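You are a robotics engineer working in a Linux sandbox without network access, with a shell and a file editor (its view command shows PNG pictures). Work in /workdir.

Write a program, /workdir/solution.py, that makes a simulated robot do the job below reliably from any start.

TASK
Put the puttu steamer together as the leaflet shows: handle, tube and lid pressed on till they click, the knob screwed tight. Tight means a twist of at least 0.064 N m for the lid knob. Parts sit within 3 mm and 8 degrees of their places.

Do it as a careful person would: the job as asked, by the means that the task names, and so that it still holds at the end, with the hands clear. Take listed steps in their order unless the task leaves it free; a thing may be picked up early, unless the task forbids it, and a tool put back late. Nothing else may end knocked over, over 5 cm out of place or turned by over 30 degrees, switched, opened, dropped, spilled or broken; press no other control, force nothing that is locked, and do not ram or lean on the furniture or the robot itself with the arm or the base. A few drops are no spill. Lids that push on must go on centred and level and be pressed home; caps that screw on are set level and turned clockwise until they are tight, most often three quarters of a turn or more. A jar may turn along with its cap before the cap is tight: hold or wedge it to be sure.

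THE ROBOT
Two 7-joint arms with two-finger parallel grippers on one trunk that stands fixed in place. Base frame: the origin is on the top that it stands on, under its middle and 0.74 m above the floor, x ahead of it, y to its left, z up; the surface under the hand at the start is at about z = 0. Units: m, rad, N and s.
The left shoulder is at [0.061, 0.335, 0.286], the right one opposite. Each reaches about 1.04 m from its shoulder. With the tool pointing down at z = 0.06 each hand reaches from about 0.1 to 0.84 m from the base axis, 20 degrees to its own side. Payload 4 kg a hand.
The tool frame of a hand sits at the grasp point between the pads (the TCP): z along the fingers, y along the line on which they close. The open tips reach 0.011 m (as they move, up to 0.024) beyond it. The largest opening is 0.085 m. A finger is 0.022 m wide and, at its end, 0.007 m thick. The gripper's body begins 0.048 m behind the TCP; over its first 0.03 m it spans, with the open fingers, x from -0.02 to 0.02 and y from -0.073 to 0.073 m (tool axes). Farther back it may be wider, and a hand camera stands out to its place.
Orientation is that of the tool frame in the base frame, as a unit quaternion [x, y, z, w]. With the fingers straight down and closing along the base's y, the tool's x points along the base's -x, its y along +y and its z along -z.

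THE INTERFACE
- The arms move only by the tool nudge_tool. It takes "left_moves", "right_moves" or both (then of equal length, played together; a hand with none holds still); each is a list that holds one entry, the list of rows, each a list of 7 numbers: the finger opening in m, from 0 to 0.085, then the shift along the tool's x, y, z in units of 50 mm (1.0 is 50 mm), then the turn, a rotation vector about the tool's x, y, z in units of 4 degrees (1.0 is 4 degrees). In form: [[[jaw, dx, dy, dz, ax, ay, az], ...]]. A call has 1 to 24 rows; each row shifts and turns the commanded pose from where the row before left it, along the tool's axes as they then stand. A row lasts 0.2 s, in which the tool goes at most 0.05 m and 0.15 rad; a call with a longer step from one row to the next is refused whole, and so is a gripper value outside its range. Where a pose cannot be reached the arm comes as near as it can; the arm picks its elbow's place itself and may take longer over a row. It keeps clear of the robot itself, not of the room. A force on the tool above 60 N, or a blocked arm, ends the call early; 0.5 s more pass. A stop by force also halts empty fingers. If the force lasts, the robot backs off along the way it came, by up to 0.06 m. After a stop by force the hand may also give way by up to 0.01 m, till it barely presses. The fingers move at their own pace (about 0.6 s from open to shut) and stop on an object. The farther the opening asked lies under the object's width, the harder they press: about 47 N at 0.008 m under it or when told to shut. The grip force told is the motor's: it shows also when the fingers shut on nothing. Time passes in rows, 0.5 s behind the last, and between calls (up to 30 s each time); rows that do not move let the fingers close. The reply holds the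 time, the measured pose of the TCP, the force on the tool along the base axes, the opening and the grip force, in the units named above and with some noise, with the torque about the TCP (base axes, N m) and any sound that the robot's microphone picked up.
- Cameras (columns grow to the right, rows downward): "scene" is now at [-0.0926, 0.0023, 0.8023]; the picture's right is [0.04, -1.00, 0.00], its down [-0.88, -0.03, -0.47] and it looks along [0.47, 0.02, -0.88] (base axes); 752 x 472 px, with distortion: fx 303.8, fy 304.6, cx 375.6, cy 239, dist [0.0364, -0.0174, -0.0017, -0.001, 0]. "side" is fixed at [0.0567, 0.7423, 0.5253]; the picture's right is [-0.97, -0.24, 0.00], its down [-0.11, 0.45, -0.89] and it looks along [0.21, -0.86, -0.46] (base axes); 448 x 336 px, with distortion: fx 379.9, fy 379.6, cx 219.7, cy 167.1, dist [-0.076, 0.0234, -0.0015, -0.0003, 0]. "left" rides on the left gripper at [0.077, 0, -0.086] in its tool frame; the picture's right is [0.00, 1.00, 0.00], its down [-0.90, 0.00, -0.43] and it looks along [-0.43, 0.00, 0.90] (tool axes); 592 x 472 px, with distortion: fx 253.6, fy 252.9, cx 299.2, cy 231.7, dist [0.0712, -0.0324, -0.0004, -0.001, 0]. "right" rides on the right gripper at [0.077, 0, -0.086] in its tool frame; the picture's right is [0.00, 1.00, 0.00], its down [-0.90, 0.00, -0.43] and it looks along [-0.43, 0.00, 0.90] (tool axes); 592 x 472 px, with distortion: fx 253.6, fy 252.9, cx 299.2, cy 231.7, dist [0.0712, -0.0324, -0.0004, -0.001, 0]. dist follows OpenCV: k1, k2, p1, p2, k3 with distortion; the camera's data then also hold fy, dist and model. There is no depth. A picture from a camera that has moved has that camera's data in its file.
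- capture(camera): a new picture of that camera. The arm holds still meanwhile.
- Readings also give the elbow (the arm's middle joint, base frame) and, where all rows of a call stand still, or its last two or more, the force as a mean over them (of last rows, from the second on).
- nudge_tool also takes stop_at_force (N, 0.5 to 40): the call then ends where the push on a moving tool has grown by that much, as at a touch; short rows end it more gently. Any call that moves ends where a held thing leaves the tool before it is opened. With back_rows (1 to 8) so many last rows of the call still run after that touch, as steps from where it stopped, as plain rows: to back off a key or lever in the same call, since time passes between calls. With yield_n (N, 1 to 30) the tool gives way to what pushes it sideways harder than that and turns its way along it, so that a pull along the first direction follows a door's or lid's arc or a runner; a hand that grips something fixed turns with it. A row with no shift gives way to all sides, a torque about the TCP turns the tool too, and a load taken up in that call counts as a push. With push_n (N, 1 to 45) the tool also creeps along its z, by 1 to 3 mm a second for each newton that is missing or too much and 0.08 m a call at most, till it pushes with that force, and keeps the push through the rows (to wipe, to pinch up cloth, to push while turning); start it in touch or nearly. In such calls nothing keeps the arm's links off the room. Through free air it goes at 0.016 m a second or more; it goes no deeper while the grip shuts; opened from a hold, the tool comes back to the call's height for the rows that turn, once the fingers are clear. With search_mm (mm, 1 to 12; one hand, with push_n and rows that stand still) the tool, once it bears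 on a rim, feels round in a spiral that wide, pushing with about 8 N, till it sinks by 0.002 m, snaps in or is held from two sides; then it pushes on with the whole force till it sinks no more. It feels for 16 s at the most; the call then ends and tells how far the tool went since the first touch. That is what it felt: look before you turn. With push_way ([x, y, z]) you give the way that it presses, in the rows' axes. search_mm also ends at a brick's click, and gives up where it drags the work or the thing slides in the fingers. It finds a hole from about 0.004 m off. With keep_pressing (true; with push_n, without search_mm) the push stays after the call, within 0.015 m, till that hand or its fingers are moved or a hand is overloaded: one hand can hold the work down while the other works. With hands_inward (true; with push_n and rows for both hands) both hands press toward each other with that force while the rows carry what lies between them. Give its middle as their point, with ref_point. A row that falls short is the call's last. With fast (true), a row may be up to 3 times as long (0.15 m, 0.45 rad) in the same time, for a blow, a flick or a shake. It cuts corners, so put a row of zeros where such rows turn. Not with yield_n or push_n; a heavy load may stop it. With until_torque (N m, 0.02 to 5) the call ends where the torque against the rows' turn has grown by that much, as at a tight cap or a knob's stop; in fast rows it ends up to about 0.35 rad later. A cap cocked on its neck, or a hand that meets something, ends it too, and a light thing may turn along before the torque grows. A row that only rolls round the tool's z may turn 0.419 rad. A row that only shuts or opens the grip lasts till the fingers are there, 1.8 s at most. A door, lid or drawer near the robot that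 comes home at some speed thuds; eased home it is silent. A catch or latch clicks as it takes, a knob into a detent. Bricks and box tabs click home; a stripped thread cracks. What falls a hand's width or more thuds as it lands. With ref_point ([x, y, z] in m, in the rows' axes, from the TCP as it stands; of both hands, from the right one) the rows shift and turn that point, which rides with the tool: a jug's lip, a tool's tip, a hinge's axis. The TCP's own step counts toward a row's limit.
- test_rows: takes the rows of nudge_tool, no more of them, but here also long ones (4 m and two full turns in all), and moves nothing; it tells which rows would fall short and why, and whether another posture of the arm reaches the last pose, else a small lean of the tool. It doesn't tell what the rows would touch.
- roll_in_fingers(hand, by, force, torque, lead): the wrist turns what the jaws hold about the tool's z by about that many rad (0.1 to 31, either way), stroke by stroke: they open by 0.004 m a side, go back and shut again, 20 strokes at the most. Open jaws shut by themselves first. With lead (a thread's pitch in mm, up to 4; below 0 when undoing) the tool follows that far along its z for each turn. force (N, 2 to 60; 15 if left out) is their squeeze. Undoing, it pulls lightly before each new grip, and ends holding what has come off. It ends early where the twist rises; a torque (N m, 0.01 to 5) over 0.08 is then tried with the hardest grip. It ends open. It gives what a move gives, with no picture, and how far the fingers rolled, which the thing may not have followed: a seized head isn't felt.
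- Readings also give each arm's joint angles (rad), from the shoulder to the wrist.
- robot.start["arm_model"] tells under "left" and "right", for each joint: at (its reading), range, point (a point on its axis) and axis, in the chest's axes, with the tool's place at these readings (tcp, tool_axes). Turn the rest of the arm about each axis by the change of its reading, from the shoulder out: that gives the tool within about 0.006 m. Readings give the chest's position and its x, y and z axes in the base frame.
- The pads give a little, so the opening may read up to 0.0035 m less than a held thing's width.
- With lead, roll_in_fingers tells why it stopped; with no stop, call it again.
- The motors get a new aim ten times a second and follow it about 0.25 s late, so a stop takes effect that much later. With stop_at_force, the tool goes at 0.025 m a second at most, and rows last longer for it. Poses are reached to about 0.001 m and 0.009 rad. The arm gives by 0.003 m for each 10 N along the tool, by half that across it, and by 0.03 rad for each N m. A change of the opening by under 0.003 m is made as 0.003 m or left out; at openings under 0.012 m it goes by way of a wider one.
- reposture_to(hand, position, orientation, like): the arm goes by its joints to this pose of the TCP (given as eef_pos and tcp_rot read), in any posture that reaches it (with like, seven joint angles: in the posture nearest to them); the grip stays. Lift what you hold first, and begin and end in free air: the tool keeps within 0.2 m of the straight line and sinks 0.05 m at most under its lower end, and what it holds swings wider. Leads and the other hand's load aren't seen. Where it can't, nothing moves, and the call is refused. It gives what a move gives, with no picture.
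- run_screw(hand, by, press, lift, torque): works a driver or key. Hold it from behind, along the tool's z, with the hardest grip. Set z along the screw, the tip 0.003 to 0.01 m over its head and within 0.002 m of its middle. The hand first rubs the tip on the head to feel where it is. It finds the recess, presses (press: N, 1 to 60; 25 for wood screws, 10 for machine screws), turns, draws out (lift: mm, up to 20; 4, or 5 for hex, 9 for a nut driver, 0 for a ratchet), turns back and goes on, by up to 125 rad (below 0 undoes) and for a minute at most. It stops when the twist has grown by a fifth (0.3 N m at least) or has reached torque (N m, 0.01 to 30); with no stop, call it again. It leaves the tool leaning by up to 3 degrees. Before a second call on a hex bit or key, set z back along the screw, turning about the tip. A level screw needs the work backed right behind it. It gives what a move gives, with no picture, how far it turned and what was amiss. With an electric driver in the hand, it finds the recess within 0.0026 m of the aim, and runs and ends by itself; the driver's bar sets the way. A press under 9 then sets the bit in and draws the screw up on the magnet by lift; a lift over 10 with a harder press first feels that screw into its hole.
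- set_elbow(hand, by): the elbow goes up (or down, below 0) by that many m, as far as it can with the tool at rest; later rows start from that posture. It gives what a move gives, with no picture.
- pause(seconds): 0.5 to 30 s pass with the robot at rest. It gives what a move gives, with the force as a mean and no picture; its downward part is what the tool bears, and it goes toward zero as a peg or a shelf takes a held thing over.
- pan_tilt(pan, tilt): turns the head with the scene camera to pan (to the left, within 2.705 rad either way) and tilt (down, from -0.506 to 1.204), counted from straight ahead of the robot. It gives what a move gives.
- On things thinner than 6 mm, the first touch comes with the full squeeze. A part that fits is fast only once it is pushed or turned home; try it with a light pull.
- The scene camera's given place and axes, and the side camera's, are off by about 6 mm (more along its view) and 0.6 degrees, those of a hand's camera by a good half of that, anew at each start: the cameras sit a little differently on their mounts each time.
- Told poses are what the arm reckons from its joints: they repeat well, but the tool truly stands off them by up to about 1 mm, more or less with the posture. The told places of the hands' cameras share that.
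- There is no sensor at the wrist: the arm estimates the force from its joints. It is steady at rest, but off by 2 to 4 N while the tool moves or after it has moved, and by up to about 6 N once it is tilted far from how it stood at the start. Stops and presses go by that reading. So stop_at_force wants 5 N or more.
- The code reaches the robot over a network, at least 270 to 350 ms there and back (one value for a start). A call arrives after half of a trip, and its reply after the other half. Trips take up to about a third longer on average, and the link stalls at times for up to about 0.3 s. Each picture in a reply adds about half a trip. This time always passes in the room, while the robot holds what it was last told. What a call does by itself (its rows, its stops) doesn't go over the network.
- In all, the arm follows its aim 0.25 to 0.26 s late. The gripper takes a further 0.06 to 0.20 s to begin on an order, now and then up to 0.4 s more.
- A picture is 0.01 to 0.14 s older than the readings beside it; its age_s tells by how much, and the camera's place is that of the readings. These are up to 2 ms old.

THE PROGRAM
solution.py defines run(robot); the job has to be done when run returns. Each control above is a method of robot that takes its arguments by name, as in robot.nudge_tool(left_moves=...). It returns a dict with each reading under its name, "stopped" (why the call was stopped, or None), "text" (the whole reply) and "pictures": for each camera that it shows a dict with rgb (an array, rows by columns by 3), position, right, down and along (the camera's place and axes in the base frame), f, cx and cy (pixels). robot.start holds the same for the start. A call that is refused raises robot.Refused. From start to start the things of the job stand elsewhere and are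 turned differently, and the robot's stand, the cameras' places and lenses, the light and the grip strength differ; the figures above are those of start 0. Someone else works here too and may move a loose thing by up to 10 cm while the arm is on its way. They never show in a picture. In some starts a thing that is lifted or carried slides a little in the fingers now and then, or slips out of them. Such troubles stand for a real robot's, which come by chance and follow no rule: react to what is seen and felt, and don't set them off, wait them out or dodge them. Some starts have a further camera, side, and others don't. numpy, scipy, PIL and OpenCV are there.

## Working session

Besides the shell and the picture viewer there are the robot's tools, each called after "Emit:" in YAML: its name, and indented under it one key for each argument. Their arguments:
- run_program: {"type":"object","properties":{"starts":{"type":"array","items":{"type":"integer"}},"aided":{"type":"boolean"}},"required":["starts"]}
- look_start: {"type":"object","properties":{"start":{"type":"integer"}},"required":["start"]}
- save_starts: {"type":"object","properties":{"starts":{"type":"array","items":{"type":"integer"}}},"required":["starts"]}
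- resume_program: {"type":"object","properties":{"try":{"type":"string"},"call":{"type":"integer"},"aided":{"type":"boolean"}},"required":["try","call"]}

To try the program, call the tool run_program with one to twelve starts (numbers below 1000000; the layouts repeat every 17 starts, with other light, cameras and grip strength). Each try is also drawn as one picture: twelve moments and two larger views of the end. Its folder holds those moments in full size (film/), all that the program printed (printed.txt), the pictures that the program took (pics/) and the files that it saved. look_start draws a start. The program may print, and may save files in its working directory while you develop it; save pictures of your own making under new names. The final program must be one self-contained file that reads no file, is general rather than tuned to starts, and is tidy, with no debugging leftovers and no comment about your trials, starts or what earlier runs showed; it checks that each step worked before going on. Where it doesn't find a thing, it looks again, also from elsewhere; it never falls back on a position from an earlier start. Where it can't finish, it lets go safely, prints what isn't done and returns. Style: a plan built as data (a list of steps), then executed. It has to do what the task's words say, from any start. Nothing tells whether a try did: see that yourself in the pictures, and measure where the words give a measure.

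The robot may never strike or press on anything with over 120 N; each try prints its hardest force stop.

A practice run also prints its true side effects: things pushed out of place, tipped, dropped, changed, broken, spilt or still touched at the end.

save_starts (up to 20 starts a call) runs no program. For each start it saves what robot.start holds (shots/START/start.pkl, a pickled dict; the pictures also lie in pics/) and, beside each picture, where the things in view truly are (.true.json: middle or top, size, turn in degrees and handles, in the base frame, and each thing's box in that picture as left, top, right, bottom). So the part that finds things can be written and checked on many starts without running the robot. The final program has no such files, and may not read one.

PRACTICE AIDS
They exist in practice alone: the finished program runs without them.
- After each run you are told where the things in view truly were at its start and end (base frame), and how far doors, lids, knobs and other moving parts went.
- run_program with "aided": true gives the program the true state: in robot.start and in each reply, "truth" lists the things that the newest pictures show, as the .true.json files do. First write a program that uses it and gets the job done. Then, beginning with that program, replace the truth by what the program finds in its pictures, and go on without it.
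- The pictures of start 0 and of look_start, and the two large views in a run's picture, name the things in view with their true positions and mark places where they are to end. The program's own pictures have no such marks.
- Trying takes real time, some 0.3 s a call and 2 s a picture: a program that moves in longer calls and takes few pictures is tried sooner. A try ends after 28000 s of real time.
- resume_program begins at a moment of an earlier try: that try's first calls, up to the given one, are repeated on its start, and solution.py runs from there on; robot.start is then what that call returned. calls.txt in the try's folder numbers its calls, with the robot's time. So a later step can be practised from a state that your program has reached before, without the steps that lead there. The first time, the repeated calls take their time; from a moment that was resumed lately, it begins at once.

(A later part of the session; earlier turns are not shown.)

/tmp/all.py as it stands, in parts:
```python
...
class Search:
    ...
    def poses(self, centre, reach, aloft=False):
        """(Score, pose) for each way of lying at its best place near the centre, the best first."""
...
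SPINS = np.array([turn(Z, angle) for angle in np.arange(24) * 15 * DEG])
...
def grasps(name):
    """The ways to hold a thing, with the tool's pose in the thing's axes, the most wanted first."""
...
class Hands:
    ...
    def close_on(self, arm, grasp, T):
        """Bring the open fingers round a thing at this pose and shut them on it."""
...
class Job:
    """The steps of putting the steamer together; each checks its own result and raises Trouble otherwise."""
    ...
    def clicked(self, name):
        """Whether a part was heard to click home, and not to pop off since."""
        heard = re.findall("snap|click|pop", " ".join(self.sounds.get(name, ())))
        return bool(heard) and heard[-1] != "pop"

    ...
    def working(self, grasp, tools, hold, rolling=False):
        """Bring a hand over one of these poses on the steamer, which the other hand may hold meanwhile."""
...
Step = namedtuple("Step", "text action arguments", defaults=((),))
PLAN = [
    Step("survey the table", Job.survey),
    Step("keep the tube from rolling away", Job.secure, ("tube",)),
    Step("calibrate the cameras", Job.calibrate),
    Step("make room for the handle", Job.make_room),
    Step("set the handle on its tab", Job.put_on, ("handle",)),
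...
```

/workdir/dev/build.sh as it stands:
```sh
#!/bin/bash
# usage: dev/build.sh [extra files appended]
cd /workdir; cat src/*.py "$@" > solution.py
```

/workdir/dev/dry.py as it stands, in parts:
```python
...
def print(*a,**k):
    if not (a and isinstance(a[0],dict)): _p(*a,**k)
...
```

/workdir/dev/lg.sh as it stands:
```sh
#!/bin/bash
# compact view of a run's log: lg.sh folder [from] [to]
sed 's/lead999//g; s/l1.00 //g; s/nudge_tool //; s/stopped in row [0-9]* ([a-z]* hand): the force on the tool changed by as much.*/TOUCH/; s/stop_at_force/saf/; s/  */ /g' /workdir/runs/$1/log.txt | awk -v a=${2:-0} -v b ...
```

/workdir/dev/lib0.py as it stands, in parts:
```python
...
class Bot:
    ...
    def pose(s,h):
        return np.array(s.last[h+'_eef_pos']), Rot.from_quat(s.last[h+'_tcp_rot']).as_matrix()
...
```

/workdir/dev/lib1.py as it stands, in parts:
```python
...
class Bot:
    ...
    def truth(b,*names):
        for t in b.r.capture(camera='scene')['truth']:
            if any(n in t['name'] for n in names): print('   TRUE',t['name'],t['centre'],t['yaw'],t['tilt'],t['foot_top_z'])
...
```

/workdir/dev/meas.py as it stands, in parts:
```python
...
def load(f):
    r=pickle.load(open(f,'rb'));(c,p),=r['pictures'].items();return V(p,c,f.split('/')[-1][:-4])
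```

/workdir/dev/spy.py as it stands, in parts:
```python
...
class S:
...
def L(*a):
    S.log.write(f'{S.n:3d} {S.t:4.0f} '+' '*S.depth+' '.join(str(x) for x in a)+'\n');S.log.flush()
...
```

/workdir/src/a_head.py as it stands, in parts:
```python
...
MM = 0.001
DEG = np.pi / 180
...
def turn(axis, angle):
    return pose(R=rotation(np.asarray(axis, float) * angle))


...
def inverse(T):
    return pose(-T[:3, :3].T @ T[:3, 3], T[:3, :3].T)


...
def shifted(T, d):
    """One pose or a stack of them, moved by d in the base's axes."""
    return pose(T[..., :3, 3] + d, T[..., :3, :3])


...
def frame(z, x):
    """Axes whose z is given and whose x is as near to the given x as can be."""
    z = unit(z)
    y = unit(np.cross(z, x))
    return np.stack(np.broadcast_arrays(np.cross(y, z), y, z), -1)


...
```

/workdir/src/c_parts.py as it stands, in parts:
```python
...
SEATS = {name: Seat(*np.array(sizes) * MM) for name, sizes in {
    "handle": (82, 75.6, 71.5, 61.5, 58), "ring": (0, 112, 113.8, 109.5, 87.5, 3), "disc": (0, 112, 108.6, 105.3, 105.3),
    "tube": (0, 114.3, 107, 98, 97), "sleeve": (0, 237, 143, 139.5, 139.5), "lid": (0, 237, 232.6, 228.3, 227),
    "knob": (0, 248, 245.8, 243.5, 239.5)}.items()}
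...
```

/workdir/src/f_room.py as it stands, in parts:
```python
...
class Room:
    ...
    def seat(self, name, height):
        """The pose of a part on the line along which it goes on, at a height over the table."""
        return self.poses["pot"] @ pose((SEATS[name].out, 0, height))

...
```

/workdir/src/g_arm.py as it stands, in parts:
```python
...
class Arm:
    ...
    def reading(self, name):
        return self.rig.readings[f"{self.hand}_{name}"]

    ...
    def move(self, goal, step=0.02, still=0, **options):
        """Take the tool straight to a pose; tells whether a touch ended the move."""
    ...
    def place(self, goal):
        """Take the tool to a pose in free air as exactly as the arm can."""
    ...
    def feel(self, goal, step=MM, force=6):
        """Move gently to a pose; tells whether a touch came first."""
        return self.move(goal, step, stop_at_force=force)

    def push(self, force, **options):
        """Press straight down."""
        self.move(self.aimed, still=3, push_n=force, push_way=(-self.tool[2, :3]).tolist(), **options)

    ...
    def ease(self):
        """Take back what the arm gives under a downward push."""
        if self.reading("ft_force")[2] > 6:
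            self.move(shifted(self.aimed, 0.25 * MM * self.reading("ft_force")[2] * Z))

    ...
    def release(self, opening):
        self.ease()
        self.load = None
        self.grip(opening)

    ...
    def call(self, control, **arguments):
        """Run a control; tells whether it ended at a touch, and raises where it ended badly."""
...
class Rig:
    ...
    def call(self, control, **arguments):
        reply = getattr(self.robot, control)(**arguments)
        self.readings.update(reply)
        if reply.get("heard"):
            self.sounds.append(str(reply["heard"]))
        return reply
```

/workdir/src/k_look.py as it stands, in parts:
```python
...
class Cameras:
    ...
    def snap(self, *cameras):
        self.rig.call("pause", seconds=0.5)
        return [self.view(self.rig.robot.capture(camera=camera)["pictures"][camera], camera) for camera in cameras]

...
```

```bash
cd /workdir; W=200 dev/lg.sh 034_start50 840 1130 | head -90; cat runs/034_start50/printed.txt | head -20
```

```text
840 1625 > right {'push_n': 8} z 276.6 F [3.5 2.1 3.8] w 25.5 {'stopped': 'stopped in row 2 (right hand): the torque grew by the amount asked; the commanded pose is now the measured one', 'stopped in 
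840 1625 stroke 0.04 True [-1.06, 1.58, 0.46, 1.33, 0.98]
844 1630 inspect knob cpu171
853 1646 examine #125 knob cpu171
853 1646 . pot s0.49 w0.48 ev655 @[216.2 107.8 124.5] e[-0.1 -0.5] yaw+0.6 2
853 1646 . pot s0.51 w0.49 ev679 @[216.2 107.8 124.4] e[-0. -0.4] yaw+0.6 | knob s0.57 w0.55 ev118 @[239. 53.5 253.6] e[-0. -0.5 0.6] tilt 0.8/0.0 2
853 1646 . pot s0.51 w0.49 ev677 @[216.2 107.8 124.4] e[-0. -0.4] yaw+0.6 | knob s0.59 w0.56 ev126 @[239. 53.5 253.6] e[-0. -0.5 0.6] tilt 1.1/0.0 2
853 1646 . pot s0.51 w0.49 ev674 @[216.2 107.8 124.4] e[-0.1 -0.5] yaw+0.6 | knob s0.25 w0.10 ev-23 @[241.2 49.6 260.4] e[ 2.2 -4.4 7.4] tilt 6.7/0.0 2
853 1646 = True [ 0. 0. 239.5]
853 1646 PRINT screw the knob tight: the knob is not tight
853 1646 recover cpu172
853 1646 locate pot cpu172
856 1651 meas #126 pot 1 -> pot s0.51 w0.51 ev265 @[216.8 108.2 131.7] e[ 0.4 -0.3] yaw+0.3
859 1659 meas #127 pot 2 -> pot s0.53 w0.50 ev741 @[216.8 107.9 131.9] e[ 0.6 -0.5] yaw+0.5
865 1676 confirm #128 pot cpu182
865 1676 . pot s0.38 w0.38 ev130 @[216.1 107.4 131.9] e[-0. -0.9] yaw+0.5 1
867 1680 > right {'saf': 9} z 123.7 F [1.7 2.9 1.6] w 80.5 {}
868 1681 held right w51.2/52.0 lean70 tilt70 off [ 0.3 -0.2 -0.2]
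873 1688 confirm #129 pot cpu182
873 1688 . pot s0.49 w0.49 ev196 @[215.7 108.1 131.9] e[-0.4 -0.3] yaw+0.5 1
876 1696 > left {'saf': 9} z 275.9 F [-0.7 -1.4 -0.5] w 46.0 {}
877 1698 held left w25.5/26.0 lean0 tilt0 off [-0.4 -0.3 -0.2]
878 1699 > left {'push_n': 12} z 275.9 F [-2.2 -1.6 12.3] w 25.5 {}
879 1701 > left {'push_n': 20} z 274.8 F [-0.5 0.2 20.4] w 25.5 {}
880 1702 > left {'push_n': 28} z 274.7 F [-1.8 2. 26.4] w 25.5 {}
881 1704 > left {'push_n': 36} z 274.6 F [-2.6 6.6 36.6] w 25.5 {}
882 1706 > left {'push_n': 45} z 272.3 F [-4.2 8. 40.9] w 25.5 {}
884 1714 > left {'push_n': 8} z 270.6 F [ 2.2 -2.5 7.8] w 25.3 {}
884 1714 stroke 2.34 False [-0.35, 1.87, 0.04, 1.16, 1.13]
890 1726 > left {'push_n': 12} z 276.3 F [-3.5 1.9 12.4] w 25.5 {}
891 1728 > left {'push_n': 20} z 276.3 F [-4.5 3.4 21.2] w 25.5 {}
892 1730 > left {'push_n': 28} z 276.3 F [-4.8 3.9 29.3] w 25.5 {}
893 1732 > left {'push_n': 36} z 276.2 F [-4.3 3.7 35.9] w 25.5 {}
894 1733 > left {'push_n': 45} z 276.1 F [-4.4 5.4 44.3] w 25.5 {}
896 1742 > left {'push_n': 8} z 276.1 F [1. 0.7 7.9] w 25.5 {}
896 1742 stroke 2.34 False [-0.41, 1.86, 0.06, 1.18, 1.11]
902 1756 > left {'push_n': 12} z 275.3 F [-1.2 2.7 14.4] w 25.5 {}
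903 1757 > left {'push_n': 20} z 275.3 F [-2.2 3.8 19.5] w 25.5 {}
904 1759 > left {'push_n': 28} z 275.2 F [-3.2 5.8 30.7] w 25.5 {}
905 1761 > left {'push_n': 36} z 275.2 F [-4.1 7.1 35.1] w 25.5 {}
906 1762 > left {'push_n': 45} z 275.2 F [-6.4 7.9 44.3] w 25.5 {}
908 1771 > left {'push_n': 8} z 271.4 F [0.9 0. 9.2] w 25.5 {}
908 1771 stroke 2.34 False [-0.46, 1.87, 0.05, 1.17, 1.11]
914 1783 > left {'push_n': 12} z 275.6 F [-1.2 -1.6 10. ] w 25.5 {}
915 1785 > left {'push_n': 20} z 275.5 F [-2.6 -0.8 18.8] w 25.5 {}
916 1787 > left {'push_n': 28} z 275.4 F [-3. 3. 25.3] w 25.5 {}
917 1788 > left {'push_n': 36} z 275.3 F [-1.8 2.3 36.1] w 25.5 {}
918 1790 > left {'push_n': 45} z 275.2 F [-5.5 6.9 45.5] w 25.5 {}
920 1798 > left {'push_n': 8} z 271.4 F [-1.8 0.4 5.8] w 25.5 {}
920 1798 stroke 2.35 False [-0.5, 1.87, 0.06, 1.17, 1.12]
925 1810 > left {'push_n': 12} z 276.3 F [-2.4 3.4 11.7] w 25.5 {}
926 1812 > left {'push_n': 20} z 276.3 F [-4.4 4.1 20.1] w 25.5 {}
927 1813 > left {'push_n': 28} z 276.3 F [-4.7 5.6 29.4] w 25.5 {}
928 1815 > left {'push_n': 36} z 276.2 F [-4.9 5.3 36.4] w 25.5 {}
929 1817 > left {'push_n': 45} z 276.1 F [-5.6 7.3 44. ] w 25.5 {}
931 1825 > left {'push_n': 8} z 275.9 F [-1.2 -0.5 6.8] w 25.5 {}
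931 1825 stroke 2.34 False [-0.53, 1.86, 0.07, 1.18, 1.1]
937 1838 > left {'push_n': 12} z 276.3 F [0.4 0.6 8.1] w 25.5 {}
938 1840 > left {'push_n': 20} z 276.2 F [-3.2 2.2 18.6] w 25.5 {}
939 1842 > left {'push_n': 28} z 276.2 F [-2. 3.9 28.9] w 25.5 {}
940 1843 > left {'push_n': 36} z 276.2 F [-3.9 6. 34.3] w 25.5 {}
941 1845 > left {'push_n': 45} z 275.9 F [-4.5 7.3 45.5] w 25.5 {}
943 1853 > left {'push_n': 8} z 271.2 F [-2. 1.6 7.9] w 25.5 {}
943 1853 stroke 2.35 False [-0.56, 1.86, 0.08, 1.17, 1.09]
950 1867 > left {'push_n': 12} z 276.5 F [-4.5 2.5 13.4] w 25.5 {}
951 1868 > left {'push_n': 20} z 276.5 F [-2.6 1.4 19.2] w 25.5 {}
952 1870 > left {'push_n': 28} z 276.5 F [-2.5 4.4 26.6] w 25.5 {}
953 1872 > left {'push_n': 36} z 276.4 F [-3.9 5.5 38.6] w 25.5 {}
954 1873 > left {'push_n': 45} z 276.3 F [-4.3 7.1 44.4] w 25.5 {}
956 1882 > left {'push_n': 8} z 276.6 F [-1.3 -1.3 9.1] w 25.5 {}
956 1882 stroke 2.34 False [-0.56, 1.86, 0.07, 1.18, 1.1]
962 1895 > left {'push_n': 12} z 275.7 F [-2.9 1.5 12.6] w 25.5 {}
963 1896 > left {'push_n': 20} z 275.7 F [-3.7 3. 18.9] w 25.5 {}
964 1898 > left {'push_n': 28} z 275.7 F [-5.5 2.2 28.4] w 25.5 {}
965 1900 > left {'push_n': 36} z 275.7 F [-6. 4.1 35. ] w 25.5 {}
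966 1901 > left {'push_n': 45} z 275.4 F [-7.9 6.1 45.6] w 25.5 {}
968 1909 > left {'push_n': 8} z 271.0 F [-1.1 0.1 8. ] w 25.5 {}
968 1909 stroke 2.35 False [-0.59, 1.87, 0.08, 1.17, 1.09]
974 1921 > left {'push_n': 12} z 276.4 F [-1.6 0.5 11.6] w 25.5 {}
975 1923 > left {'push_n': 20} z 276.3 F [-3.2 0.2 19.9] w 25.5 {}
976 1925 > left {'push_n': 28} z 276.3 F [-5.3 3. 29.9] w 25.5 {}
977 1926 > left {'push_n': 36} z 276.3 F [-5.4 3.6 34.3] w 25.5 {}
978 1928 > left {'push_n': 45} z 276.1 F [-4.9 5.9 43.7] w 25.5 {}
980 1939 > left {'push_n': 8} z 276.0 F [-0.7 -0.9 10. ] w 25.5 {}
980 1939 stroke 2.34 False [-0.6, 1.85, 0.08, 1.18, 1.09]
986 1952 > left {'push_n': 12} z 275.8 F [-1.8 1.1 10.9] w 25.5 {}
987 1954 > left {'push_n': 20} z 275.7 F [-3.1 3.4 19. ] w 25.5 {}
988 1955 > left {'push_n': 28} z 275.7 F [-3.4 4.7 27.7] w 25.5 {}
989 1957 > left {'push_n': 36} z 275.6 F [-4.9 6.6 34.8] w 25.5 {}
990 1958 > left {'push_n': 45} z 275.5 F [-6.5 7.2 47.1] w 25.5 {}
lay the steam disc on the neck: the disc left the fingers
set the knob on its stud: the knob left the fingers
screw the knob tight: the knob is not tight
screw the knob tight: the knob is not tight
screw the knob tight: the knob is not tight
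screw the knob tight: the knob is not tight
screw the knob tight: the knob is not tight
screw the knob tight: the knob is not tight
Not done: screw the knob tight
```

```bash
cd /workdir; W=170 dev/lg.sh 034_start50 440 600 | grep -v "^[0-9]* [0-9]* \. " | head -70; python - <<'E'
import pickle
import numpy as np
try:
    d=pickle.load(open('runs/034_start50/spy.pkl','rb'))
    for n,name,k,r in d['replies']:
        if r.get('heard'): print(n,name,repr(r['heard']))
except Exception as e: print(e)
E
```

```text
441 838 > right {'saf': 5} z 252.4 F [ 0.4 1. -0.5] w 58.5 {}
444 839 gauge #97 right cpu136
445 843 > right {'saf': 6} z 249.4 F [1.7 1.5 0.7] w 58.5 {'stopped': "TOUCH
446 844 > right {'push_n': 12} z 248.9 F [ 0.7 -1.1 11.2] w 58.5 {}
447 846 > right {'push_n': 20} z 248.1 F [ 1.1 -3.7 20.6] w 58.5 {'heard': 'snap'}
453 851 inspect lid cpu137
453 851 examine #98 lid cpu137
453 851 = True [ 0. 0. 227.]
453 851 ===== press the lid on till it clicks cpu137
453 851 ===== set the knob on its stud cpu137
453 851 locate knob cpu137
459 865 meas #99 knob 1 -> knob s0.48 w0.48 l0.54 ev48 lead6 @[ 229.6 -314.2 0.8] e[ -2.4 1.8 -11.2] tilt 101.3/69.0
464 878 meas #100 knob 2 -> knob s0.47 w0.47 l0.62 ev72 lead97 @[ 231.5 -316.6 13. ] e[-0.5 -0.6 1. ] tilt 68.6/69.0
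471 893 confirm #102 knob cpu139
473 897 > left {'saf': 9} z 32.5 F [ 0.5 -0.5 1.1] w 46.5 {}
474 899 held left w26.0/26.0 lean90 tilt24 off [0.1 0.4 0.7]
477 903 INJECTED DROP knob [ 231.6 -307.8 110.7]
478 905 > left {} z 133.4 F [ 1.2 -0.8 0.7] w 38.5 {'heard': 'thud'}
479 906 PRINT set the knob on its stud: the knob left the fingers
479 906 recover cpu140
479 906 locate pot cpu140
482 911 meas #103 pot 1 -> pot s0.50 w0.50 l0.37 ev244 lead206 @[215.4 104.9 123.5] e[-0.1 -0.6] yaw+0.9
487 926 meas #104 pot 2 -> pot s0.51 w0.50 ev529 @[215.4 105.4 123.6] e[ 0. -0.3] yaw+0.9
487 926 locate knob cpu150
487 926 inspect knob cpu150
493 940 examine #105 knob cpu151
493 940 = False 
493 940 meas #106 knob 2 -> None
497 950 find #107 knob 1 -> knob s0.39 w0.39 l0.44 ev15 @[ 294.9 -301. 18.2] e[-0.1 -3. -2.8] tilt 88.2/180.0
501 957 meas #108 knob 1 -> knob s0.61 w0.61 l0.62 ev99 lead50 @[ 295.5 -297.9 24. ] e[0.5 0.1 3. ] tilt 175.9/180.0
505 964 meas #109 knob 2 -> knob s0.58 w0.57 ev170 lead76 @[ 294.8 -298.2 21.5] e[-0.2 -0.2 0.5] tilt 177.4/180.0
514 984 confirm #111 knob cpu154
516 988 > left {'saf': 9} z 47.8 F [-1.4 -0.7 2. ] w 38.0 {}
517 990 held left w16.0/15.4 lean180 tilt0 off [ 0. -0.4 -0.8]
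519 993 hand_over left cpu154
528 1010 gauge #112 left cpu155
532 1013 gauge #113 left cpu155
534 1018 > right {'saf': 9} z 218.1 F [-0.4 3. 0.9] w 46.0 {}
535 1019 held right w26.0/26.0 lean0 tilt93 off [ 0. 0.3 -0.1]
545 1038 gauge #114 right cpu155
545 1038 engage right cpu155
549 1041 gauge #115 right cpu155
551 1046 > right {'saf': 5} z 281.5 F [1. 0.1 2.2] w 25.5 {'stopped': "TOUCH
554 1048 gauge #116 right cpu155
559 1053 inspect knob cpu156
559 1053 examine #117 knob cpu156
559 1053 = True [ 0. 0. 245.1]
559 1053 ===== screw the knob tight cpu156
565 1065 confirm #118 pot cpu157
567 1069 > left {'saf': 9} z 123.1 F [-0.5 1.7 1.1] w 80.5 {}
568 1071 held left w51.5/52.0 lean70 tilt70 off [0.4 0.1 0. ]
573 1075 confirm #119 pot cpu157
578 1090 > right {'saf': 9} z 275.0 F [3.4 0.3 0.4] w 46.5 {}
579 1091 held right w26.0/26.0 lean0 tilt0 off [-0.7 -0.1 0. ]
580 1093 > right {'push_n': 12} z 274.9 F [ 0.7 -2. 12.5] w 26.0 {}
581 1094 > right {'push_n': 20} z 273.9 F [-1.7 -3.8 22.1] w 26.0 {}
582 1096 > right {'push_n': 28} z 273.9 F [-0.1 -4.6 27.1] w 26.0 {}
583 1098 > right {'push_n': 36} z 273.8 F [-2. -6.8 35.9] w 26.0 {}
584 1099 > right {'push_n': 45} z 270.6 F [-2.2 -6.6 40.8] w 25.5 {}
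586 1107 > right {'push_n': 8} z 268.2 F [3.2 0. 6.6] w 25.5 {}
586 1107 stroke 2.35 False [0.13, 1.62, -0.04, 1.22, -1.11]
592 1120 > right {'push_n': 12} z 276.0 F [ 2.1 -2.3 12.5] w 25.5 {}
593 1122 > right {'push_n': 20} z 276.0 F [ 2.1 -1.5 20.4] w 25.5 {}
594 1123 > right {'push_n': 28} z 275.9 F [-1.3 -3.5 28.6] w 25.5 {}
595 1125 > right {'push_n': 36} z 275.8 F [-1.2 -5.5 36.1] w 25.5 {}
596 1126 > right {'push_n': 45} z 272.8 F [-1.7 -8.4 42.4] w 25.5 {}
598 1135 > right {'push_n': 8} z 270.6 F [3.1 0.4 9.9] w 25.5 {}
598 1135 stroke 2.35 False [0.09, 1.61, -0.02, 1.23, -1.12]
146 nudge_tool 'snap'
355 nudge_tool 'snap'
447 nudge_tool 'snap'
478 nudge_tool 'thud'
551 nudge_tool 'pop'
```

```bash
cd /workdir; grep -l "'pop'\|pop" runs/*/log.txt runs/*/calls.txt 2>/dev/null | head -20; python - <<'E'
import pickle,glob
import numpy as np
for f in sorted(glob.glob('runs/03*/spy.pkl')):
    try: d=pickle.load(open(f,'rb'))
    except Exception as e: print(f,e); continue
    print(f,[(n,r['heard']) for n,name,k,r in d['replies'] if r.get('heard')])
d=pickle.load(open('runs/034_start50/spy.pkl','rb'))
for n,name,k,r in d['replies']:
    if 549<=n<=557 and name!='capture':
        print(n,name,{a:b for a,b in k.items() if 'moves' not in a},r['right_eef_pos'],r['right_ft_force'],r['right_torque'],r['right_gripper_width'],r.get('heard'))
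    if n==551: print(r['text'][-900:])
E
```

```text
runs/030_start17/log.txt
runs/034_start50/log.txt
runs/030_start1/spy.pkl [(116, 'snap'), (290, 'snap'), (406, 'snap')]
runs/030_start17/spy.pkl [(123, 'snap'), (297, 'snap'), (400, 'snap'), (482, 'pop')]
runs/031_start34/spy.pkl [(122, 'snap'), (299, 'snap'), (398, 'snap')]
runs/031_start4/spy.pkl [(246, 'snap'), (449, 'snap'), (577, 'snap')]
runs/032_start19/spy.pkl [(158, 'snap'), (334, 'snap'), (440, 'snap')]
runs/032_start22/spy.pkl [(182, 'thud'), (280, 'snap'), (465, 'snap'), (577, 'snap')]
runs/032_start25/spy.pkl [(141, 'snap'), (308, 'snap'), (405, 'snap')]
runs/032_start26/spy.pkl [(228, 'snap'), (394, 'snap'), (498, 'snap')]
runs/032_start28/spy.pkl [(147, 'snap'), (428, 'snap'), (462, 'thud'), (604, 'snap')]
runs/032_start31/spy.pkl []
runs/032_start33/spy.pkl [(145, 'snap'), (344, 'snap'), (447, 'snap')]
runs/032_start40/spy.pkl [(24, 'thud'), (146, 'snap'), (338, 'snap'), (437, 'snap')]
runs/033_start20/spy.pkl [(115, 'snap'), (287, 'snap'), (389, 'snap')]
runs/033_start24/spy.pkl [(127, 'snap'), (322, 'snap'), (422, 'snap')]
runs/033_start27/spy.pkl [(144, 'snap'), (340, 'snap'), (445, 'snap')]
runs/033_start29/spy.pkl [(133, 'snap'), (432, 'snap'), (575, 'snap')]
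runs/033_start30/spy.pkl [(146, 'thud, thud')]
runs/033_start32/spy.pkl [(148, 'snap'), (318, 'snap'), (422, 'snap')]
runs/033_start42/spy.pkl [(184, 'snap'), (386, 'snap'), (503, 'snap')]
runs/033_start48/spy.pkl [(149, 'snap'), (325, 'snap'), (436, 'snap')]
runs/034_start35/spy.pkl [(171, 'snap'), (412, 'snap'), (506, 'snap')]
runs/034_start36/spy.pkl [(141, 'snap'), (289, 'thud'), (355, 'snap'), (464, 'snap'), (495, 'thud')]
runs/034_start38/spy.pkl []
runs/034_start39/spy.pkl [(143, 'snap'), (404, 'snap'), (549, 'snap'), (579, 'thud')]
runs/034_start43/spy.pkl [(169, 'snap'), (375, 'snap'), (457, 'thud'), (540, 'snap')]
runs/034_start45/spy.pkl [(95, 'thud'), (191, 'snap'), (486, 'thud'), (545, 'snap'), (656, 'snap')]
runs/034_start50/spy.pkl [(146, 'snap'), (355, 'snap'), (447, 'snap'), (478, 'thud'), (551, 'pop')]
runs/034_start51/spy.pkl [(125, 'snap'), (189, 'thud'), (368, 'snap'), (469, 'snap')]
550 nudge_tool {} [0.2371, 0.0512, 0.2863] [0.9, 0.5, 1.3] [-0.07, 0.23, -0.11] 0.026 None
551 nudge_tool {'stop_at_force': 5} [0.2379, 0.0513, 0.2815] [1.0, 0.1, 2.2] [0.01, 0.11, -0.14] 0.0255 pop
_force: [1.0, 3.1, 1.0]
left_torque: [-0.15, 0.05, 0.14]
left_gripper_width: 0.0375
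left_finger_force: 0.1
left_joint angles: [-0.106, 0.468, -0.021, 1.908, -0.796, 1.653, 0.885]
left_elbow: [0.248, 0.3559, 0.6621]
right_eef_pos: [0.2379, 0.0513, 0.2815]
right_tcp_rot: [0.056, 0.998, -0.002, 0.01]
right_ft_force: [1.0, 0.1, 2.2]
right_torque: [0.01, 0.11, -0.14]
right_gripper_width: 0.0255
right_finger_force: 43.7
right_joint angles: [1.098, 0.295, -0.066, 1.593, 0.044, 1.251, 1.855]
right_elbow: [0.1199, -0.224, 0.6889]
right joints allow a turn about the tool's z of: [5.585, -2.269]
chest position: [-0.0001, -0.0002, 0.2857]
chest axes: [[1.0, 0.0, 0.0], [0.0, 1.0, 0.0], [0.0, 0.0, 1.0]]
head pan, tilt: [0.0, 1.101]
heard: pop
stopped in row 8 (right hand): the force on the tool changed by as much as was asked; the commanded pose now lies on the row's line, as far along as the tool got
552 pause {'seconds': 0.5} [0.238, 0.0513, 0.2815] [1.3, 0.1, 2.1] [0.02, 0.09, -0.12] 0.0255 None
555 nudge_tool {} [0.2379, 0.0511, 0.2811] [0.8, 0.0, 0.1] [0.05, 0.02, -0.13] 0.0465 None
556 nudge_tool {} [0.2377, 0.051, 0.3207] [3.0, 2.1, 1.6] [-0.21, 0.47, -0.1] 0.0465 None
557 pause {'seconds': 0.5} [0.2377, 0.051, 0.3202] [2.9, 1.9, 1.8] [-0.18, 0.47, -0.09] 0.0465 None
```

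```bash
cd /workdir; tail -5 runs/034_start50/log.txt | cut -c1-300; grep -n "^55[0-9] " runs/034_start50/log.txt | cut -c1-330
```

```text
1543 3079   = True [  0.    0.  239.5]
1543 3079 PRINT screw the knob tight: the knob is not tight
1543 3079 ===== take the hands clear cpu223
1548 3095 PRINT Not done: screw the knob tight
1548 3095 rss 363 cpu 222.579909321
307:551 1046   > nudge_tool right {'stop_at_force': 5} z 281.5 F [1.  0.1 2.2] w 25.5 {'stopped': "stopped in row 8 (right hand): the force on the tool changed by as much as was asked; the commanded pose now lies on the row's line, as far along as the tool got", 'heard': 'pop', 'stopped in row 8 (right hand)': "the force on the 
308:554 1048  gauge #116 right cpu155
309:554 1048   . knob s0.50 w0.47 l1.00 ev63 lead999 @[239.7  51.1 256.9] e[-0.3  0.1  0.9] tilt 1.5/1.0 | pot s0.49 w0.47 l1.00 ev728 lead999 @[216.4 106.  123.9] e[0.7 0.2] yaw+0.4 2
310:559 1053 inspect  knob cpu156
311:559 1053  examine #117 knob cpu156
312:559 1053   . pot s0.48 w0.48 l1.00 ev717 lead999 @[216.1 106.  124. ] e[0.6 0.2] yaw+0.5 2
313:559 1053   . pot s0.50 w0.49 l1.00 ev730 lead999 @[216.1 106.  124. ] e[0.5 0.1] yaw+0.5 | knob s0.24 w0.20 l1.00 ev-21 lead999 @[242.9  50.6 249.7] e[ 2.9 -0.4 -6.3] tilt 12.9/0.0 2
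314:559 1053   . pot s0.50 w0.49 l1.00 ev725 lead999 @[216.1 106.  124. ] e[0.5 0.2] yaw+0.5 | knob s0.50 w0.48 l1.00 ev84 lead999 @[239.2  51.  256.7] e[-0.8  0.   0.7] tilt 2.1/0.0 2
315:559 1053   . pot s0.49 w0.49 l1.00 ev722 lead999 @[216.1 106.  124. ] e[0.5 0.2] yaw+0.5 | knob s0.50 w0.47 l1.00 ev83 lead999 @[239.2  51.  256.7] e[-0.8  0.   0.7] tilt 2.2/0.0 2
316:559 1053   = True [  0.    0.  245.1]
317:559 1053 ===== screw the knob tight cpu156
```

```bash
cd /workdir; python - <<'E'
import pickle
import numpy as np
d=pickle.load(open('runs/034_start50/spy.pkl','rb'))
last=None
for v in d['views']:
    if 440<v['n']<1600:
        t=v['truth']
        row=' '.join(f"{k}:{np.round(np.array(t[k]['centre'])*1e3,1).tolist()}/{t[k].get('tilt')}/{t[k].get('yaw')}" for k in ('pot','handle','tube','lid','knob') if k in t)
        if row!=last and (v['n']<620 or v['n']>1500): print(v['n'],row)
        last=row
print(d['views'][-1]['truth']['lid'])
for n,name,k,r in d['replies']:
    if 545<=n<=552 and name=='nudge_tool': print(n,np.round(np.array(k['right_moves'][0]).sum(0),3),len(k['right_moves'][0]))
E
```

```text
443 pot:[235.0, 62.0, 56.0]/0/113.0 handle:[189.0, 169.0, 69.0]/0/114.0 tube:[240.0, 51.0, 167.0]/0/-38.0 lid:[240.0, 51.0, 242.0]/1/-160.0 knob:[232.0, -316.0, 12.0]/69/150.0
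452 pot:[235.0, 62.0, 56.0]/0/113.0 handle:[189.0, 170.0, 69.0]/0/114.0 tube:[240.0, 51.0, 167.0]/0/-38.0 lid:[240.0, 51.0, 238.0]/0/-160.0 knob:[232.0, -316.0, 12.0]/69/150.0
482 pot:[235.0, 62.0, 56.0]/0/113.0 handle:[189.0, 170.0, 69.0]/0/114.0 tube:[240.0, 51.0, 167.0]/0/-38.0 lid:[240.0, 51.0, 238.0]/0/-160.0 knob:[295.0, -298.0, 21.0]/180/23.0
527 pot:[235.0, 62.0, 56.0]/0/113.0 handle:[189.0, 170.0, 69.0]/0/114.0 tube:[240.0, 51.0, 167.0]/0/-38.0 lid:[240.0, 51.0, 238.0]/0/-160.0 knob:[439.0, -26.0, 219.0]/90/-180.0
542 pot:[235.0, 62.0, 56.0]/0/113.0 handle:[189.0, 170.0, 69.0]/0/114.0 tube:[240.0, 51.0, 167.0]/0/-38.0 lid:[240.0, 51.0, 238.0]/0/-160.0 knob:[241.0, 51.0, 301.0]/3/-44.0
548 pot:[235.0, 62.0, 56.0]/0/113.0 handle:[189.0, 170.0, 69.0]/0/114.0 tube:[240.0, 51.0, 167.0]/0/-38.0 lid:[240.0, 51.0, 238.0]/0/-160.0 knob:[239.0, 51.0, 265.0]/3/-44.0
553 pot:[235.0, 62.0, 56.0]/0/113.0 handle:[188.0, 170.0, 69.0]/0/114.0 tube:[240.0, 52.0, 167.0]/0/-37.0 lid:[240.0, 51.0, 239.0]/1/-160.0 knob:[240.0, 51.0, 256.0]/1/-44.0
558 pot:[235.0, 62.0, 56.0]/0/113.0 handle:[188.0, 170.0, 69.0]/0/114.0 tube:[240.0, 52.0, 167.0]/0/-37.0 lid:[240.0, 51.0, 239.0]/0/-160.0 knob:[240.0, 51.0, 256.0]/0/-44.0
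573 pot:[235.0, 62.0, 56.0]/0/113.0 handle:[188.0, 170.0, 69.0]/0/114.0 tube:[239.0, 52.0, 167.0]/0/-37.0 lid:[239.0, 51.0, 239.0]/0/-160.0 knob:[239.0, 51.0, 256.0]/0/-44.0
1540 pot:[235.0, 62.0, 56.0]/0/119.0 handle:[178.0, 164.0, 69.0]/0/120.0 tube:[241.0, 51.0, 167.0]/0/-40.0 lid:[241.0, 51.0, 238.0]/0/83.0 knob:[241.0, 51.0, 251.0]/0/-161.0
{'name': 'tube lid', 'centre': [0.241, 0.051, 0.238], 'size': [0.059, 0.059, 0.021], 'yaw': 83.0, 'tilt': 0, 'foot_top_z': [0.227, 0.248], 'at': 1543}
546 [ 0.     0.04  -0.003  0.739 -0.046 -0.35  -0.024] 4
550 [ 0.    -0.002  0.003  0.057  0.     0.084  0.028] 1
551 [ 0.     0.003 -0.     0.15   0.     0.     0.   ] 8
```

```bash
cd /workdir; W=260 dev/lg.sh 030_start17 478 500 | head -30
```

```text
478 918 EXP {'by': 4, 'force': 15, 'torque': 0.1, 'lead': 1} knob 21 lid 91 tube -138 pot -108 0.252 M 0.01 ff 0.0
479 943 > roll_in_fingers left {'by': 3} z 275.8 F [-1.9 1. -1.2] w 38.4 {'fingers rolled': 3.002, 'strokes': 3}
481 943 EXP {'by': 3, 'force': 15, 'torque': 0.1, 'lead': 1} knob -151 lid 91 tube -138 pot -108 0.252 M -0.11 ff 0.0
482 959 > roll_in_fingers left {'by': 3} z 276.5 F [-0.5 1.5 1.9] w 25.6 {'stopped': 'it has come off its thread and is still held', 'heard': 'pop', 'fingers rolled': 2.443, 'strokes': 2}
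484 959 EXP {'by': 3, 'force': 15, 'torque': 0.1, 'lead': 1} knob 69 lid 91 tube -138 pot -108 0.253 M 0.03 ff 46.8
485 984 > roll_in_fingers left {'by': 3} z 276.5 F [-0.9 -1. 0.4] w 38.4 {'fingers rolled': 3.002, 'strokes': 3}
487 984 EXP {'by': 3, 'force': 15, 'torque': 0.1, 'lead': 1} knob -103 lid -67 tube -138 pot -108 0.253 M -0.06 ff 0.0
488 1009 > roll_in_fingers left {'by': 3} z 277.2 F [ 0.4 -0.5 0.3] w 38.4 {'fingers rolled': 3.002, 'strokes': 3}
490 1009 EXP {'by': 3, 'force': 15, 'torque': 0.07, 'lead': 1} knob 84 lid 140 tube -138 pot -108 0.253 M -0.07 ff 0.0
491 1035 > roll_in_fingers left {'by': 3} z 278.6 F [-1.1 0.4 -0.6] w 38.4 {'fingers rolled': 3.002, 'strokes': 3}
493 1035 EXP {'by': 3, 'force': 15, 'torque': 0.1, 'lead': 1} knob -88 lid 12 tube -137 pot -108 0.253 M 0.07 ff 0.0
494 1060 > roll_in_fingers left {'by': 3} z 278.8 F [ 0. -0.9 -0.9] w 38.4 {'fingers rolled': 3.002, 'strokes': 3}
496 1060 EXP {'by': 3, 'force': 15, 'torque': 0.1, 'lead': 1} knob 99 lid -143 tube -137 pot -108 0.253 M 0.01 ff 0.0
497 1086 > roll_in_fingers left {'by': 3} z 279.0 F [-0.1 -1.5 -1.8] w 37.9 {'fingers rolled': 3.002, 'strokes': 3}
499 1086 EXP {'by': 3, 'force': 15, 'torque': 0.1} knob -73 lid 52 tube -137 pot -108 0.253 M 0.06 ff 0.2
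500 1111 > roll_in_fingers left {'by': 3} z 279.1 F [-0.9 -0.7 -0.9] w 37.9 {'fingers rolled': 3.002, 'strokes': 3}
```

```bash
cd /workdir; cat > dev/pop.py <<'E'


# ==== practice only: what does a popped lid need to latch again ====
def _exp(job):
    room=job.room;grasp=grasps('lid')[0];rig=job.rig
    tools=room.poses['pot']@room.mounted['lid']@SPINS@grasp.tool
    with job.working(grasp,tools,'stack') as arm:
        tool=pose(room.seat('lid',SEATS['lid'].home)[:3,3]+grasp.tool[:3,3],frame(-Z,arm.tool[:3,0]))
        job.hands.close_on(arm,grasp,tool@inverse(grasp.tool))
        def st(tag):
            r=rig.call('pause',seconds=0.5);job.eyes.snap(arm.other.hand)
            L('EXP',tag,'dz %.1f'%((arm.tool[2,3]-tool[2,3])*1e3),'F',np.array(arm.reading('ft_force')),'M',arm.reading('torque'),'lid',S.truth['lid']['foot_top_z'],S.truth['lid']['tilt'],job.sounds['lid'])
        for cycle in range(3):
            arm.place(tool);st('start')
            for deg in range(1,9):
                if not job.clicked('lid'): break
                pivot=pose(room.seat('lid',0.232)[:3,3],tool[:3,:3])
                if cycle==1: arm.move(shifted(tool,deg*1.2*MM*Z))
                else: arm.move(pivot@turn(X,deg*DEG)@inverse(pivot)@tool)
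                st(f'load {deg}')
            for lift in (0,1.5,3,5,8,12):
                arm.move(shifted(tool,lift*MM*Z));st(f'lift {lift}')
                arm.feel(shifted(tool,-2*MM*Z))
                for f in (12,28,45):
                    if not job.clicked('lid'): arm.push(f)
                st('pushed');arm.ease()
                if job.clicked('lid'): break
        arm.release(grasp.opening)
PLAN[3:-1]=[Step('tube',Job.put_on,('tube',)),Step('lid',Job.put_on,('lid',)),Step('EXP',_exp)]
ATTEMPTS=2
E
dev/build.sh dev/spy.py dev/pop.py
```

```text
(no output)
```

Emit:
run_program:
  starts: [17]
  aided: true

```text
start 17: the program ran to its end; ended at 312 s after 158 calls; force stops 0; side effects: none; picture: runs/035_start17/film.png
truly, at the start (base frame, m): puttu pot middle [0.234, -0.038, 0.056], turned -108.0 degrees; gasket ring middle [0.334, 0.18, 0.015], turned 72.0 degrees; steam disc middle [0.249, 0.257, 0.023], turned -41.0 degrees; wooden grip sleeve middle [0.435, -0.218, 0.039], turned 47.0 degrees; puttu tube middle [0.453, 0.073, 0.028], turned -77.0 degrees; tube lid middle [0.373, -0.331, 0.021], turned 37.0 degrees; lid knob middle [0.293, -0.267, 0.021], turned -111.0 degrees; pot handle middle [0.21, -0.313, 0.021], turned -178.0 degrees; puttu steamer leaflet middle [0.609, -0.179, 0.133], turned -85.0 degrees; parts board middle [0.338, 0.238, 0.005], turned -93.0 degrees; parts board middle [0.324, -0.257, 0.005], turned -89.0 degrees
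truly, at the end (base frame, m): puttu pot middle [0.234, -0.038, 0.056], turned -108.0 degrees; gasket ring middle [0.334, 0.18, 0.015], turned 72.0 degrees; steam disc middle [0.249, 0.257, 0.023], turned -41.0 degrees; wooden grip sleeve middle [0.435, -0.218, 0.039], turned 47.0 degrees; puttu tube middle [0.238, -0.027, 0.167], turned 162.0 degrees; tube lid middle [0.238, -0.027, 0.238], turned 94.0 degrees; lid knob middle [0.293, -0.267, 0.021], turned -111.0 degrees; pot handle middle [0.21, -0.313, 0.021], turned -178.0 degrees
EXP: the hands cannot get at the steamer
EXP: the hands cannot get at the steamer
Not done: EXP
```

```bash
cd /workdir; sed -i "s/job.working(grasp,tools,'stack')/job.working(grasp,tools,'stack',rolling=True)/" dev/pop.py; dev/build.sh dev/spy.py dev/pop.py; grep -n "snap" runs/035_start17/log.txt | cut -c1-150
```

```text
45: 96  203  > nudge_tool right {'push_n': 28} z 201.4 F [-1.5 -0.4 24.9] w 51.2 {'heard': 'snap'}
77:139  274  > nudge_tool right {'push_n': 20} z 249.6 F [-2.2 -2.8 20.2] w 58.3 {'heard': 'snap'}
```

Emit:
run_program:
  starts: [17]
  aided: true

```text
start 17: the program ran to its end; ended at 487 s after 310 calls; force stops 0; side effects: none; picture: runs/036_start17/film.png
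truly, at the start (base frame, m): puttu pot middle [0.234, -0.038, 0.056], turned -108.0 degrees; gasket ring middle [0.334, 0.18, 0.015], turned 72.0 degrees; steam disc middle [0.249, 0.257, 0.023], turned -41.0 degrees; wooden grip sleeve middle [0.435, -0.218, 0.039], turned 47.0 degrees; puttu tube middle [0.453, 0.073, 0.028], turned -77.0 degrees; tube lid middle [0.373, -0.331, 0.021], turned 37.0 degrees; lid knob middle [0.293, -0.267, 0.021], turned -111.0 degrees; pot handle middle [0.21, -0.313, 0.021], turned -178.0 degrees; puttu steamer leaflet middle [0.609, -0.179, 0.133], turned -85.0 degrees; parts board middle [0.338, 0.238, 0.005], turned -93.0 degrees; parts board middle [0.324, -0.257, 0.005], turned -89.0 degrees
truly, at the end (base frame, m): puttu pot middle [0.234, -0.039, 0.056], turned -107.0 degrees; gasket ring middle [0.334, 0.18, 0.015], turned 72.0 degrees; steam disc middle [0.249, 0.257, 0.023], turned -41.0 degrees; wooden grip sleeve middle [0.435, -0.218, 0.039], turned 47.0 degrees; puttu tube middle [0.238, -0.027, 0.167], turned 169.0 degrees; tube lid middle [0.238, -0.027, 0.238], turned 88.0 degrees; lid knob middle [0.293, -0.267, 0.021], turned -111.0 degrees; pot handle middle [0.21, -0.313, 0.021], turned -178.0 degrees
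The steamer is put together.
```

```bash
cd /workdir; W=170 dev/lg.sh 036_start17 150 400 | grep -v "^[0-9]* [0-9]* \. " | cut -d' ' -f1,3- | head -100
```

```text
151 inspect lid cpu69
151 examine #40 lid cpu69
151 = True [ 0. 0. 227.]
151 ===== EXP cpu69
160 confirm #41 pot cpu70
162 > right {'saf': 9} z 122.5 F [-0.9 0.2 1.1] w 82.3 {}
163 held right w51.2/52.0 lean70 tilt70 off [-0. -0.3 -0.1]
170 confirm #42 pot cpu70
173 > left {'saf': 9} z 249.5 F [-0.2 -0.2 -0.2] w 82.3 {}
174 held left w58.8/58.8 lean0 tilt0 off [-0.1 0. -1. ]
180 EXP start dz 1.0 F [-1.1 1.1 5. ] M [0.16, -0.07, 0.04] lid [0.227, 0.248] 0 ['snap']
184 EXP load 1 dz 0.7 F [-0.3 -1.2 6.5] M [0.5, -0.35, 0.06] lid [0.227, 0.248] 0 ['snap']
188 EXP load 2 dz 0.1 F [ 0. -0.2 6.9] M [0.43, -0.2, 0.07] lid [0.227, 0.248] 0 ['snap']
192 EXP load 3 dz -0.2 F [-2.7 -0.1 6. ] M [0.6, -0.53, 0.16] lid [0.227, 0.248] 0 ['snap']
196 EXP load 4 dz -0.6 F [0. 0.8 4.5] M [0.12, -0.06, -0.08] lid [0.227, 0.248] 0 ['snap']
200 EXP load 5 dz -1.1 F [-1.9 0.8 6.3] M [0.4, -0.31, -0.2] lid [0.227, 0.248] 0 ['snap']
204 EXP load 6 dz -1.6 F [-0.3 0.3 0.9] M [0.14, 0.03, 0.08] lid [0.227, 0.248] 0 ['snap']
208 EXP load 7 dz -1.9 F [-1.6 0.3 2.1] M [0.11, -0.1, -0.03] lid [0.227, 0.249] 0 ['snap']
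212 EXP load 8 dz -2.1 F [-1.1 1. -1.1] M [-0.05, -0.03, 0.02] lid [0.227, 0.249] 0 ['snap']
213 > left {} z 249.6 F [-0.2 -1.1 0. ] w 58.3 {'heard': 'pop'}
216 EXP lift 0 dz -0.0 F [-0.5 -0.9 0. ] M [0.07, -0.14, -0.07] lid [0.23, 0.254] 2 ['snap', 'pop']
217 > left {'saf': 6} z 246.3 F [-1.1 0.5 4.2] w 58.3 {}
218 > left {'push_n': 12} z 245.5 F [-2. 3. 12.7] w 58.3 {}
219 > left {'push_n': 28} z 243.2 F [-2.7 6.2 26.8] w 58.3 {'heard': 'snap'}
222 EXP pushed dz -6.2 F [-2.8 6.1 27.2] M [0.14, -0.06, 0.14] lid [0.227, 0.248] 0 ['snap', 'pop', 'snap']
229 EXP start dz -3.6 F [-0.8 -2.3 -4.3] M [-0.33, 0.16, -0.2] lid [0.229, 0.251] 1 ['snap', 'pop', 'snap']
233 EXP load 1 dz -1.2 F [ 0. -1.8 -12.4] M [0.1, 0.07, -0.06] lid [0.232, 0.254] 1 ['snap', 'pop', 'snap']
237 EXP load 2 dz -0.6 F [ -0.5 -1.4 -12.8] M [0.0, -0.06, 0.18] lid [0.232, 0.254] 1 ['snap', 'pop', 'snap']
241 EXP load 3 dz -0.0 F [ -1.3 -2.9 -12.6] M [0.09, -0.16, 0.08] lid [0.233, 0.254] 1 ['snap', 'pop', 'snap']
242 > left {} z 259.6 F [-0.3 -0.9 -1.6] w 58.3 {'heard': 'pop'}
245 EXP load 4 dz 8.1 F [-0.8 0.7 0.1] M [-0.18, -0.22, 0.04] lid [0.241, 0.262] 0 ['snap', 'pop', 'snap', 'pop']
249 EXP lift 0 dz 3.1 F [-0.1 -1.1 0.4] M [0.11, -0.02, 0.14] lid [0.236, 0.258] 0 ['snap', 'pop', 'snap', 'pop']
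250 > left {'saf': 6} z 250.2 F [ 0. -0.8 -0.7] w 58.3 {}
251 > left {'push_n': 12} z 244.3 F [-2.6 0.6 11.9] w 58.3 {}
252 > left {'push_n': 28} z 242.5 F [-5.4 3.3 27.8] w 58.3 {'heard': 'snap'}
255 EXP pushed dz -7.0 F [-4.9 3.4 27. ] M [0.27, -0.32, 0.19] lid [0.227, 0.248] 0 ['snap', 'pop', 'snap', 'pop', 'snap']
262 EXP start dz -3.1 F [ -0.4 -1. -14.9] M [-0.11, -0.2, 0.08] lid [0.231, 0.253] 1 ['snap', 'pop', 'snap', 'pop', 'snap']
266 EXP load 1 dz -1.9 F [ -0.3 -0.4 -15.7] M [0.3, 0.03, 0.07] lid [0.232, 0.254] 1 ['snap', 'pop', 'snap', 'pop', 'snap']
270 EXP load 2 dz -1.6 F [ -1.6 0.5 -17.3] M [0.14, -0.01, -0.07] lid [0.232, 0.254] 1 ['snap', 'pop', 'snap', 'pop', 'snap']
274 EXP load 3 dz -1.4 F [ -1.3 -0.6 -15.6] M [0.26, -0.15, -0.02] lid [0.232, 0.254] 1 ['snap', 'pop', 'snap', 'pop', 'snap']
278 EXP load 4 dz -1.3 F [ -1.4 1.7 -16.2] M [0.12, -0.03, -0.14] lid [0.232, 0.254] 1 ['snap', 'pop', 'snap', 'pop', 'snap']
282 EXP load 5 dz -1.2 F [ -2. 0.5 -13.5] M [0.93, -0.42, -0.09] lid [0.231, 0.254] 1 ['snap', 'pop', 'snap', 'pop', 'snap']
286 EXP load 6 dz -0.6 F [ 0.2 1.2 -16. ] M [0.49, -0.17, 0.14] lid [0.231, 0.253] 1 ['snap', 'pop', 'snap', 'pop', 'snap']
290 EXP load 7 dz -0.5 F [ -0.3 -1.2 -15.1] M [0.32, 0.0, -0.1] lid [0.231, 0.253] 1 ['snap', 'pop', 'snap', 'pop', 'snap']
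294 EXP load 8 dz 0.3 F [ -2.2 1. -14.7] M [0.43, -0.53, 0.02] lid [0.231, 0.253] 1 ['snap', 'pop', 'snap', 'pop', 'snap']
298 EXP lift 0 dz 1.4 F [ -1.5 -0.8 -11.4] M [-0.27, -0.32, -0.03] lid [0.229, 0.251] 1 ['snap', 'pop', 'snap', 'pop', 'snap']
299 > left {'saf': 6} z 249.4 F [-1.1 -1.1 -7.2] w 58.3 {}
302 EXP pushed dz -0.2 F [-0.8 0.2 -6.9] M [-0.19, -0.25, 0.1] lid [0.228, 0.249] 0 ['snap', 'pop', 'snap', 'pop', 'snap']
306 ===== take the hands clear cpu71
310 PRINT The steamer is put together.
310 rss 299 cpu 71.215209798
```

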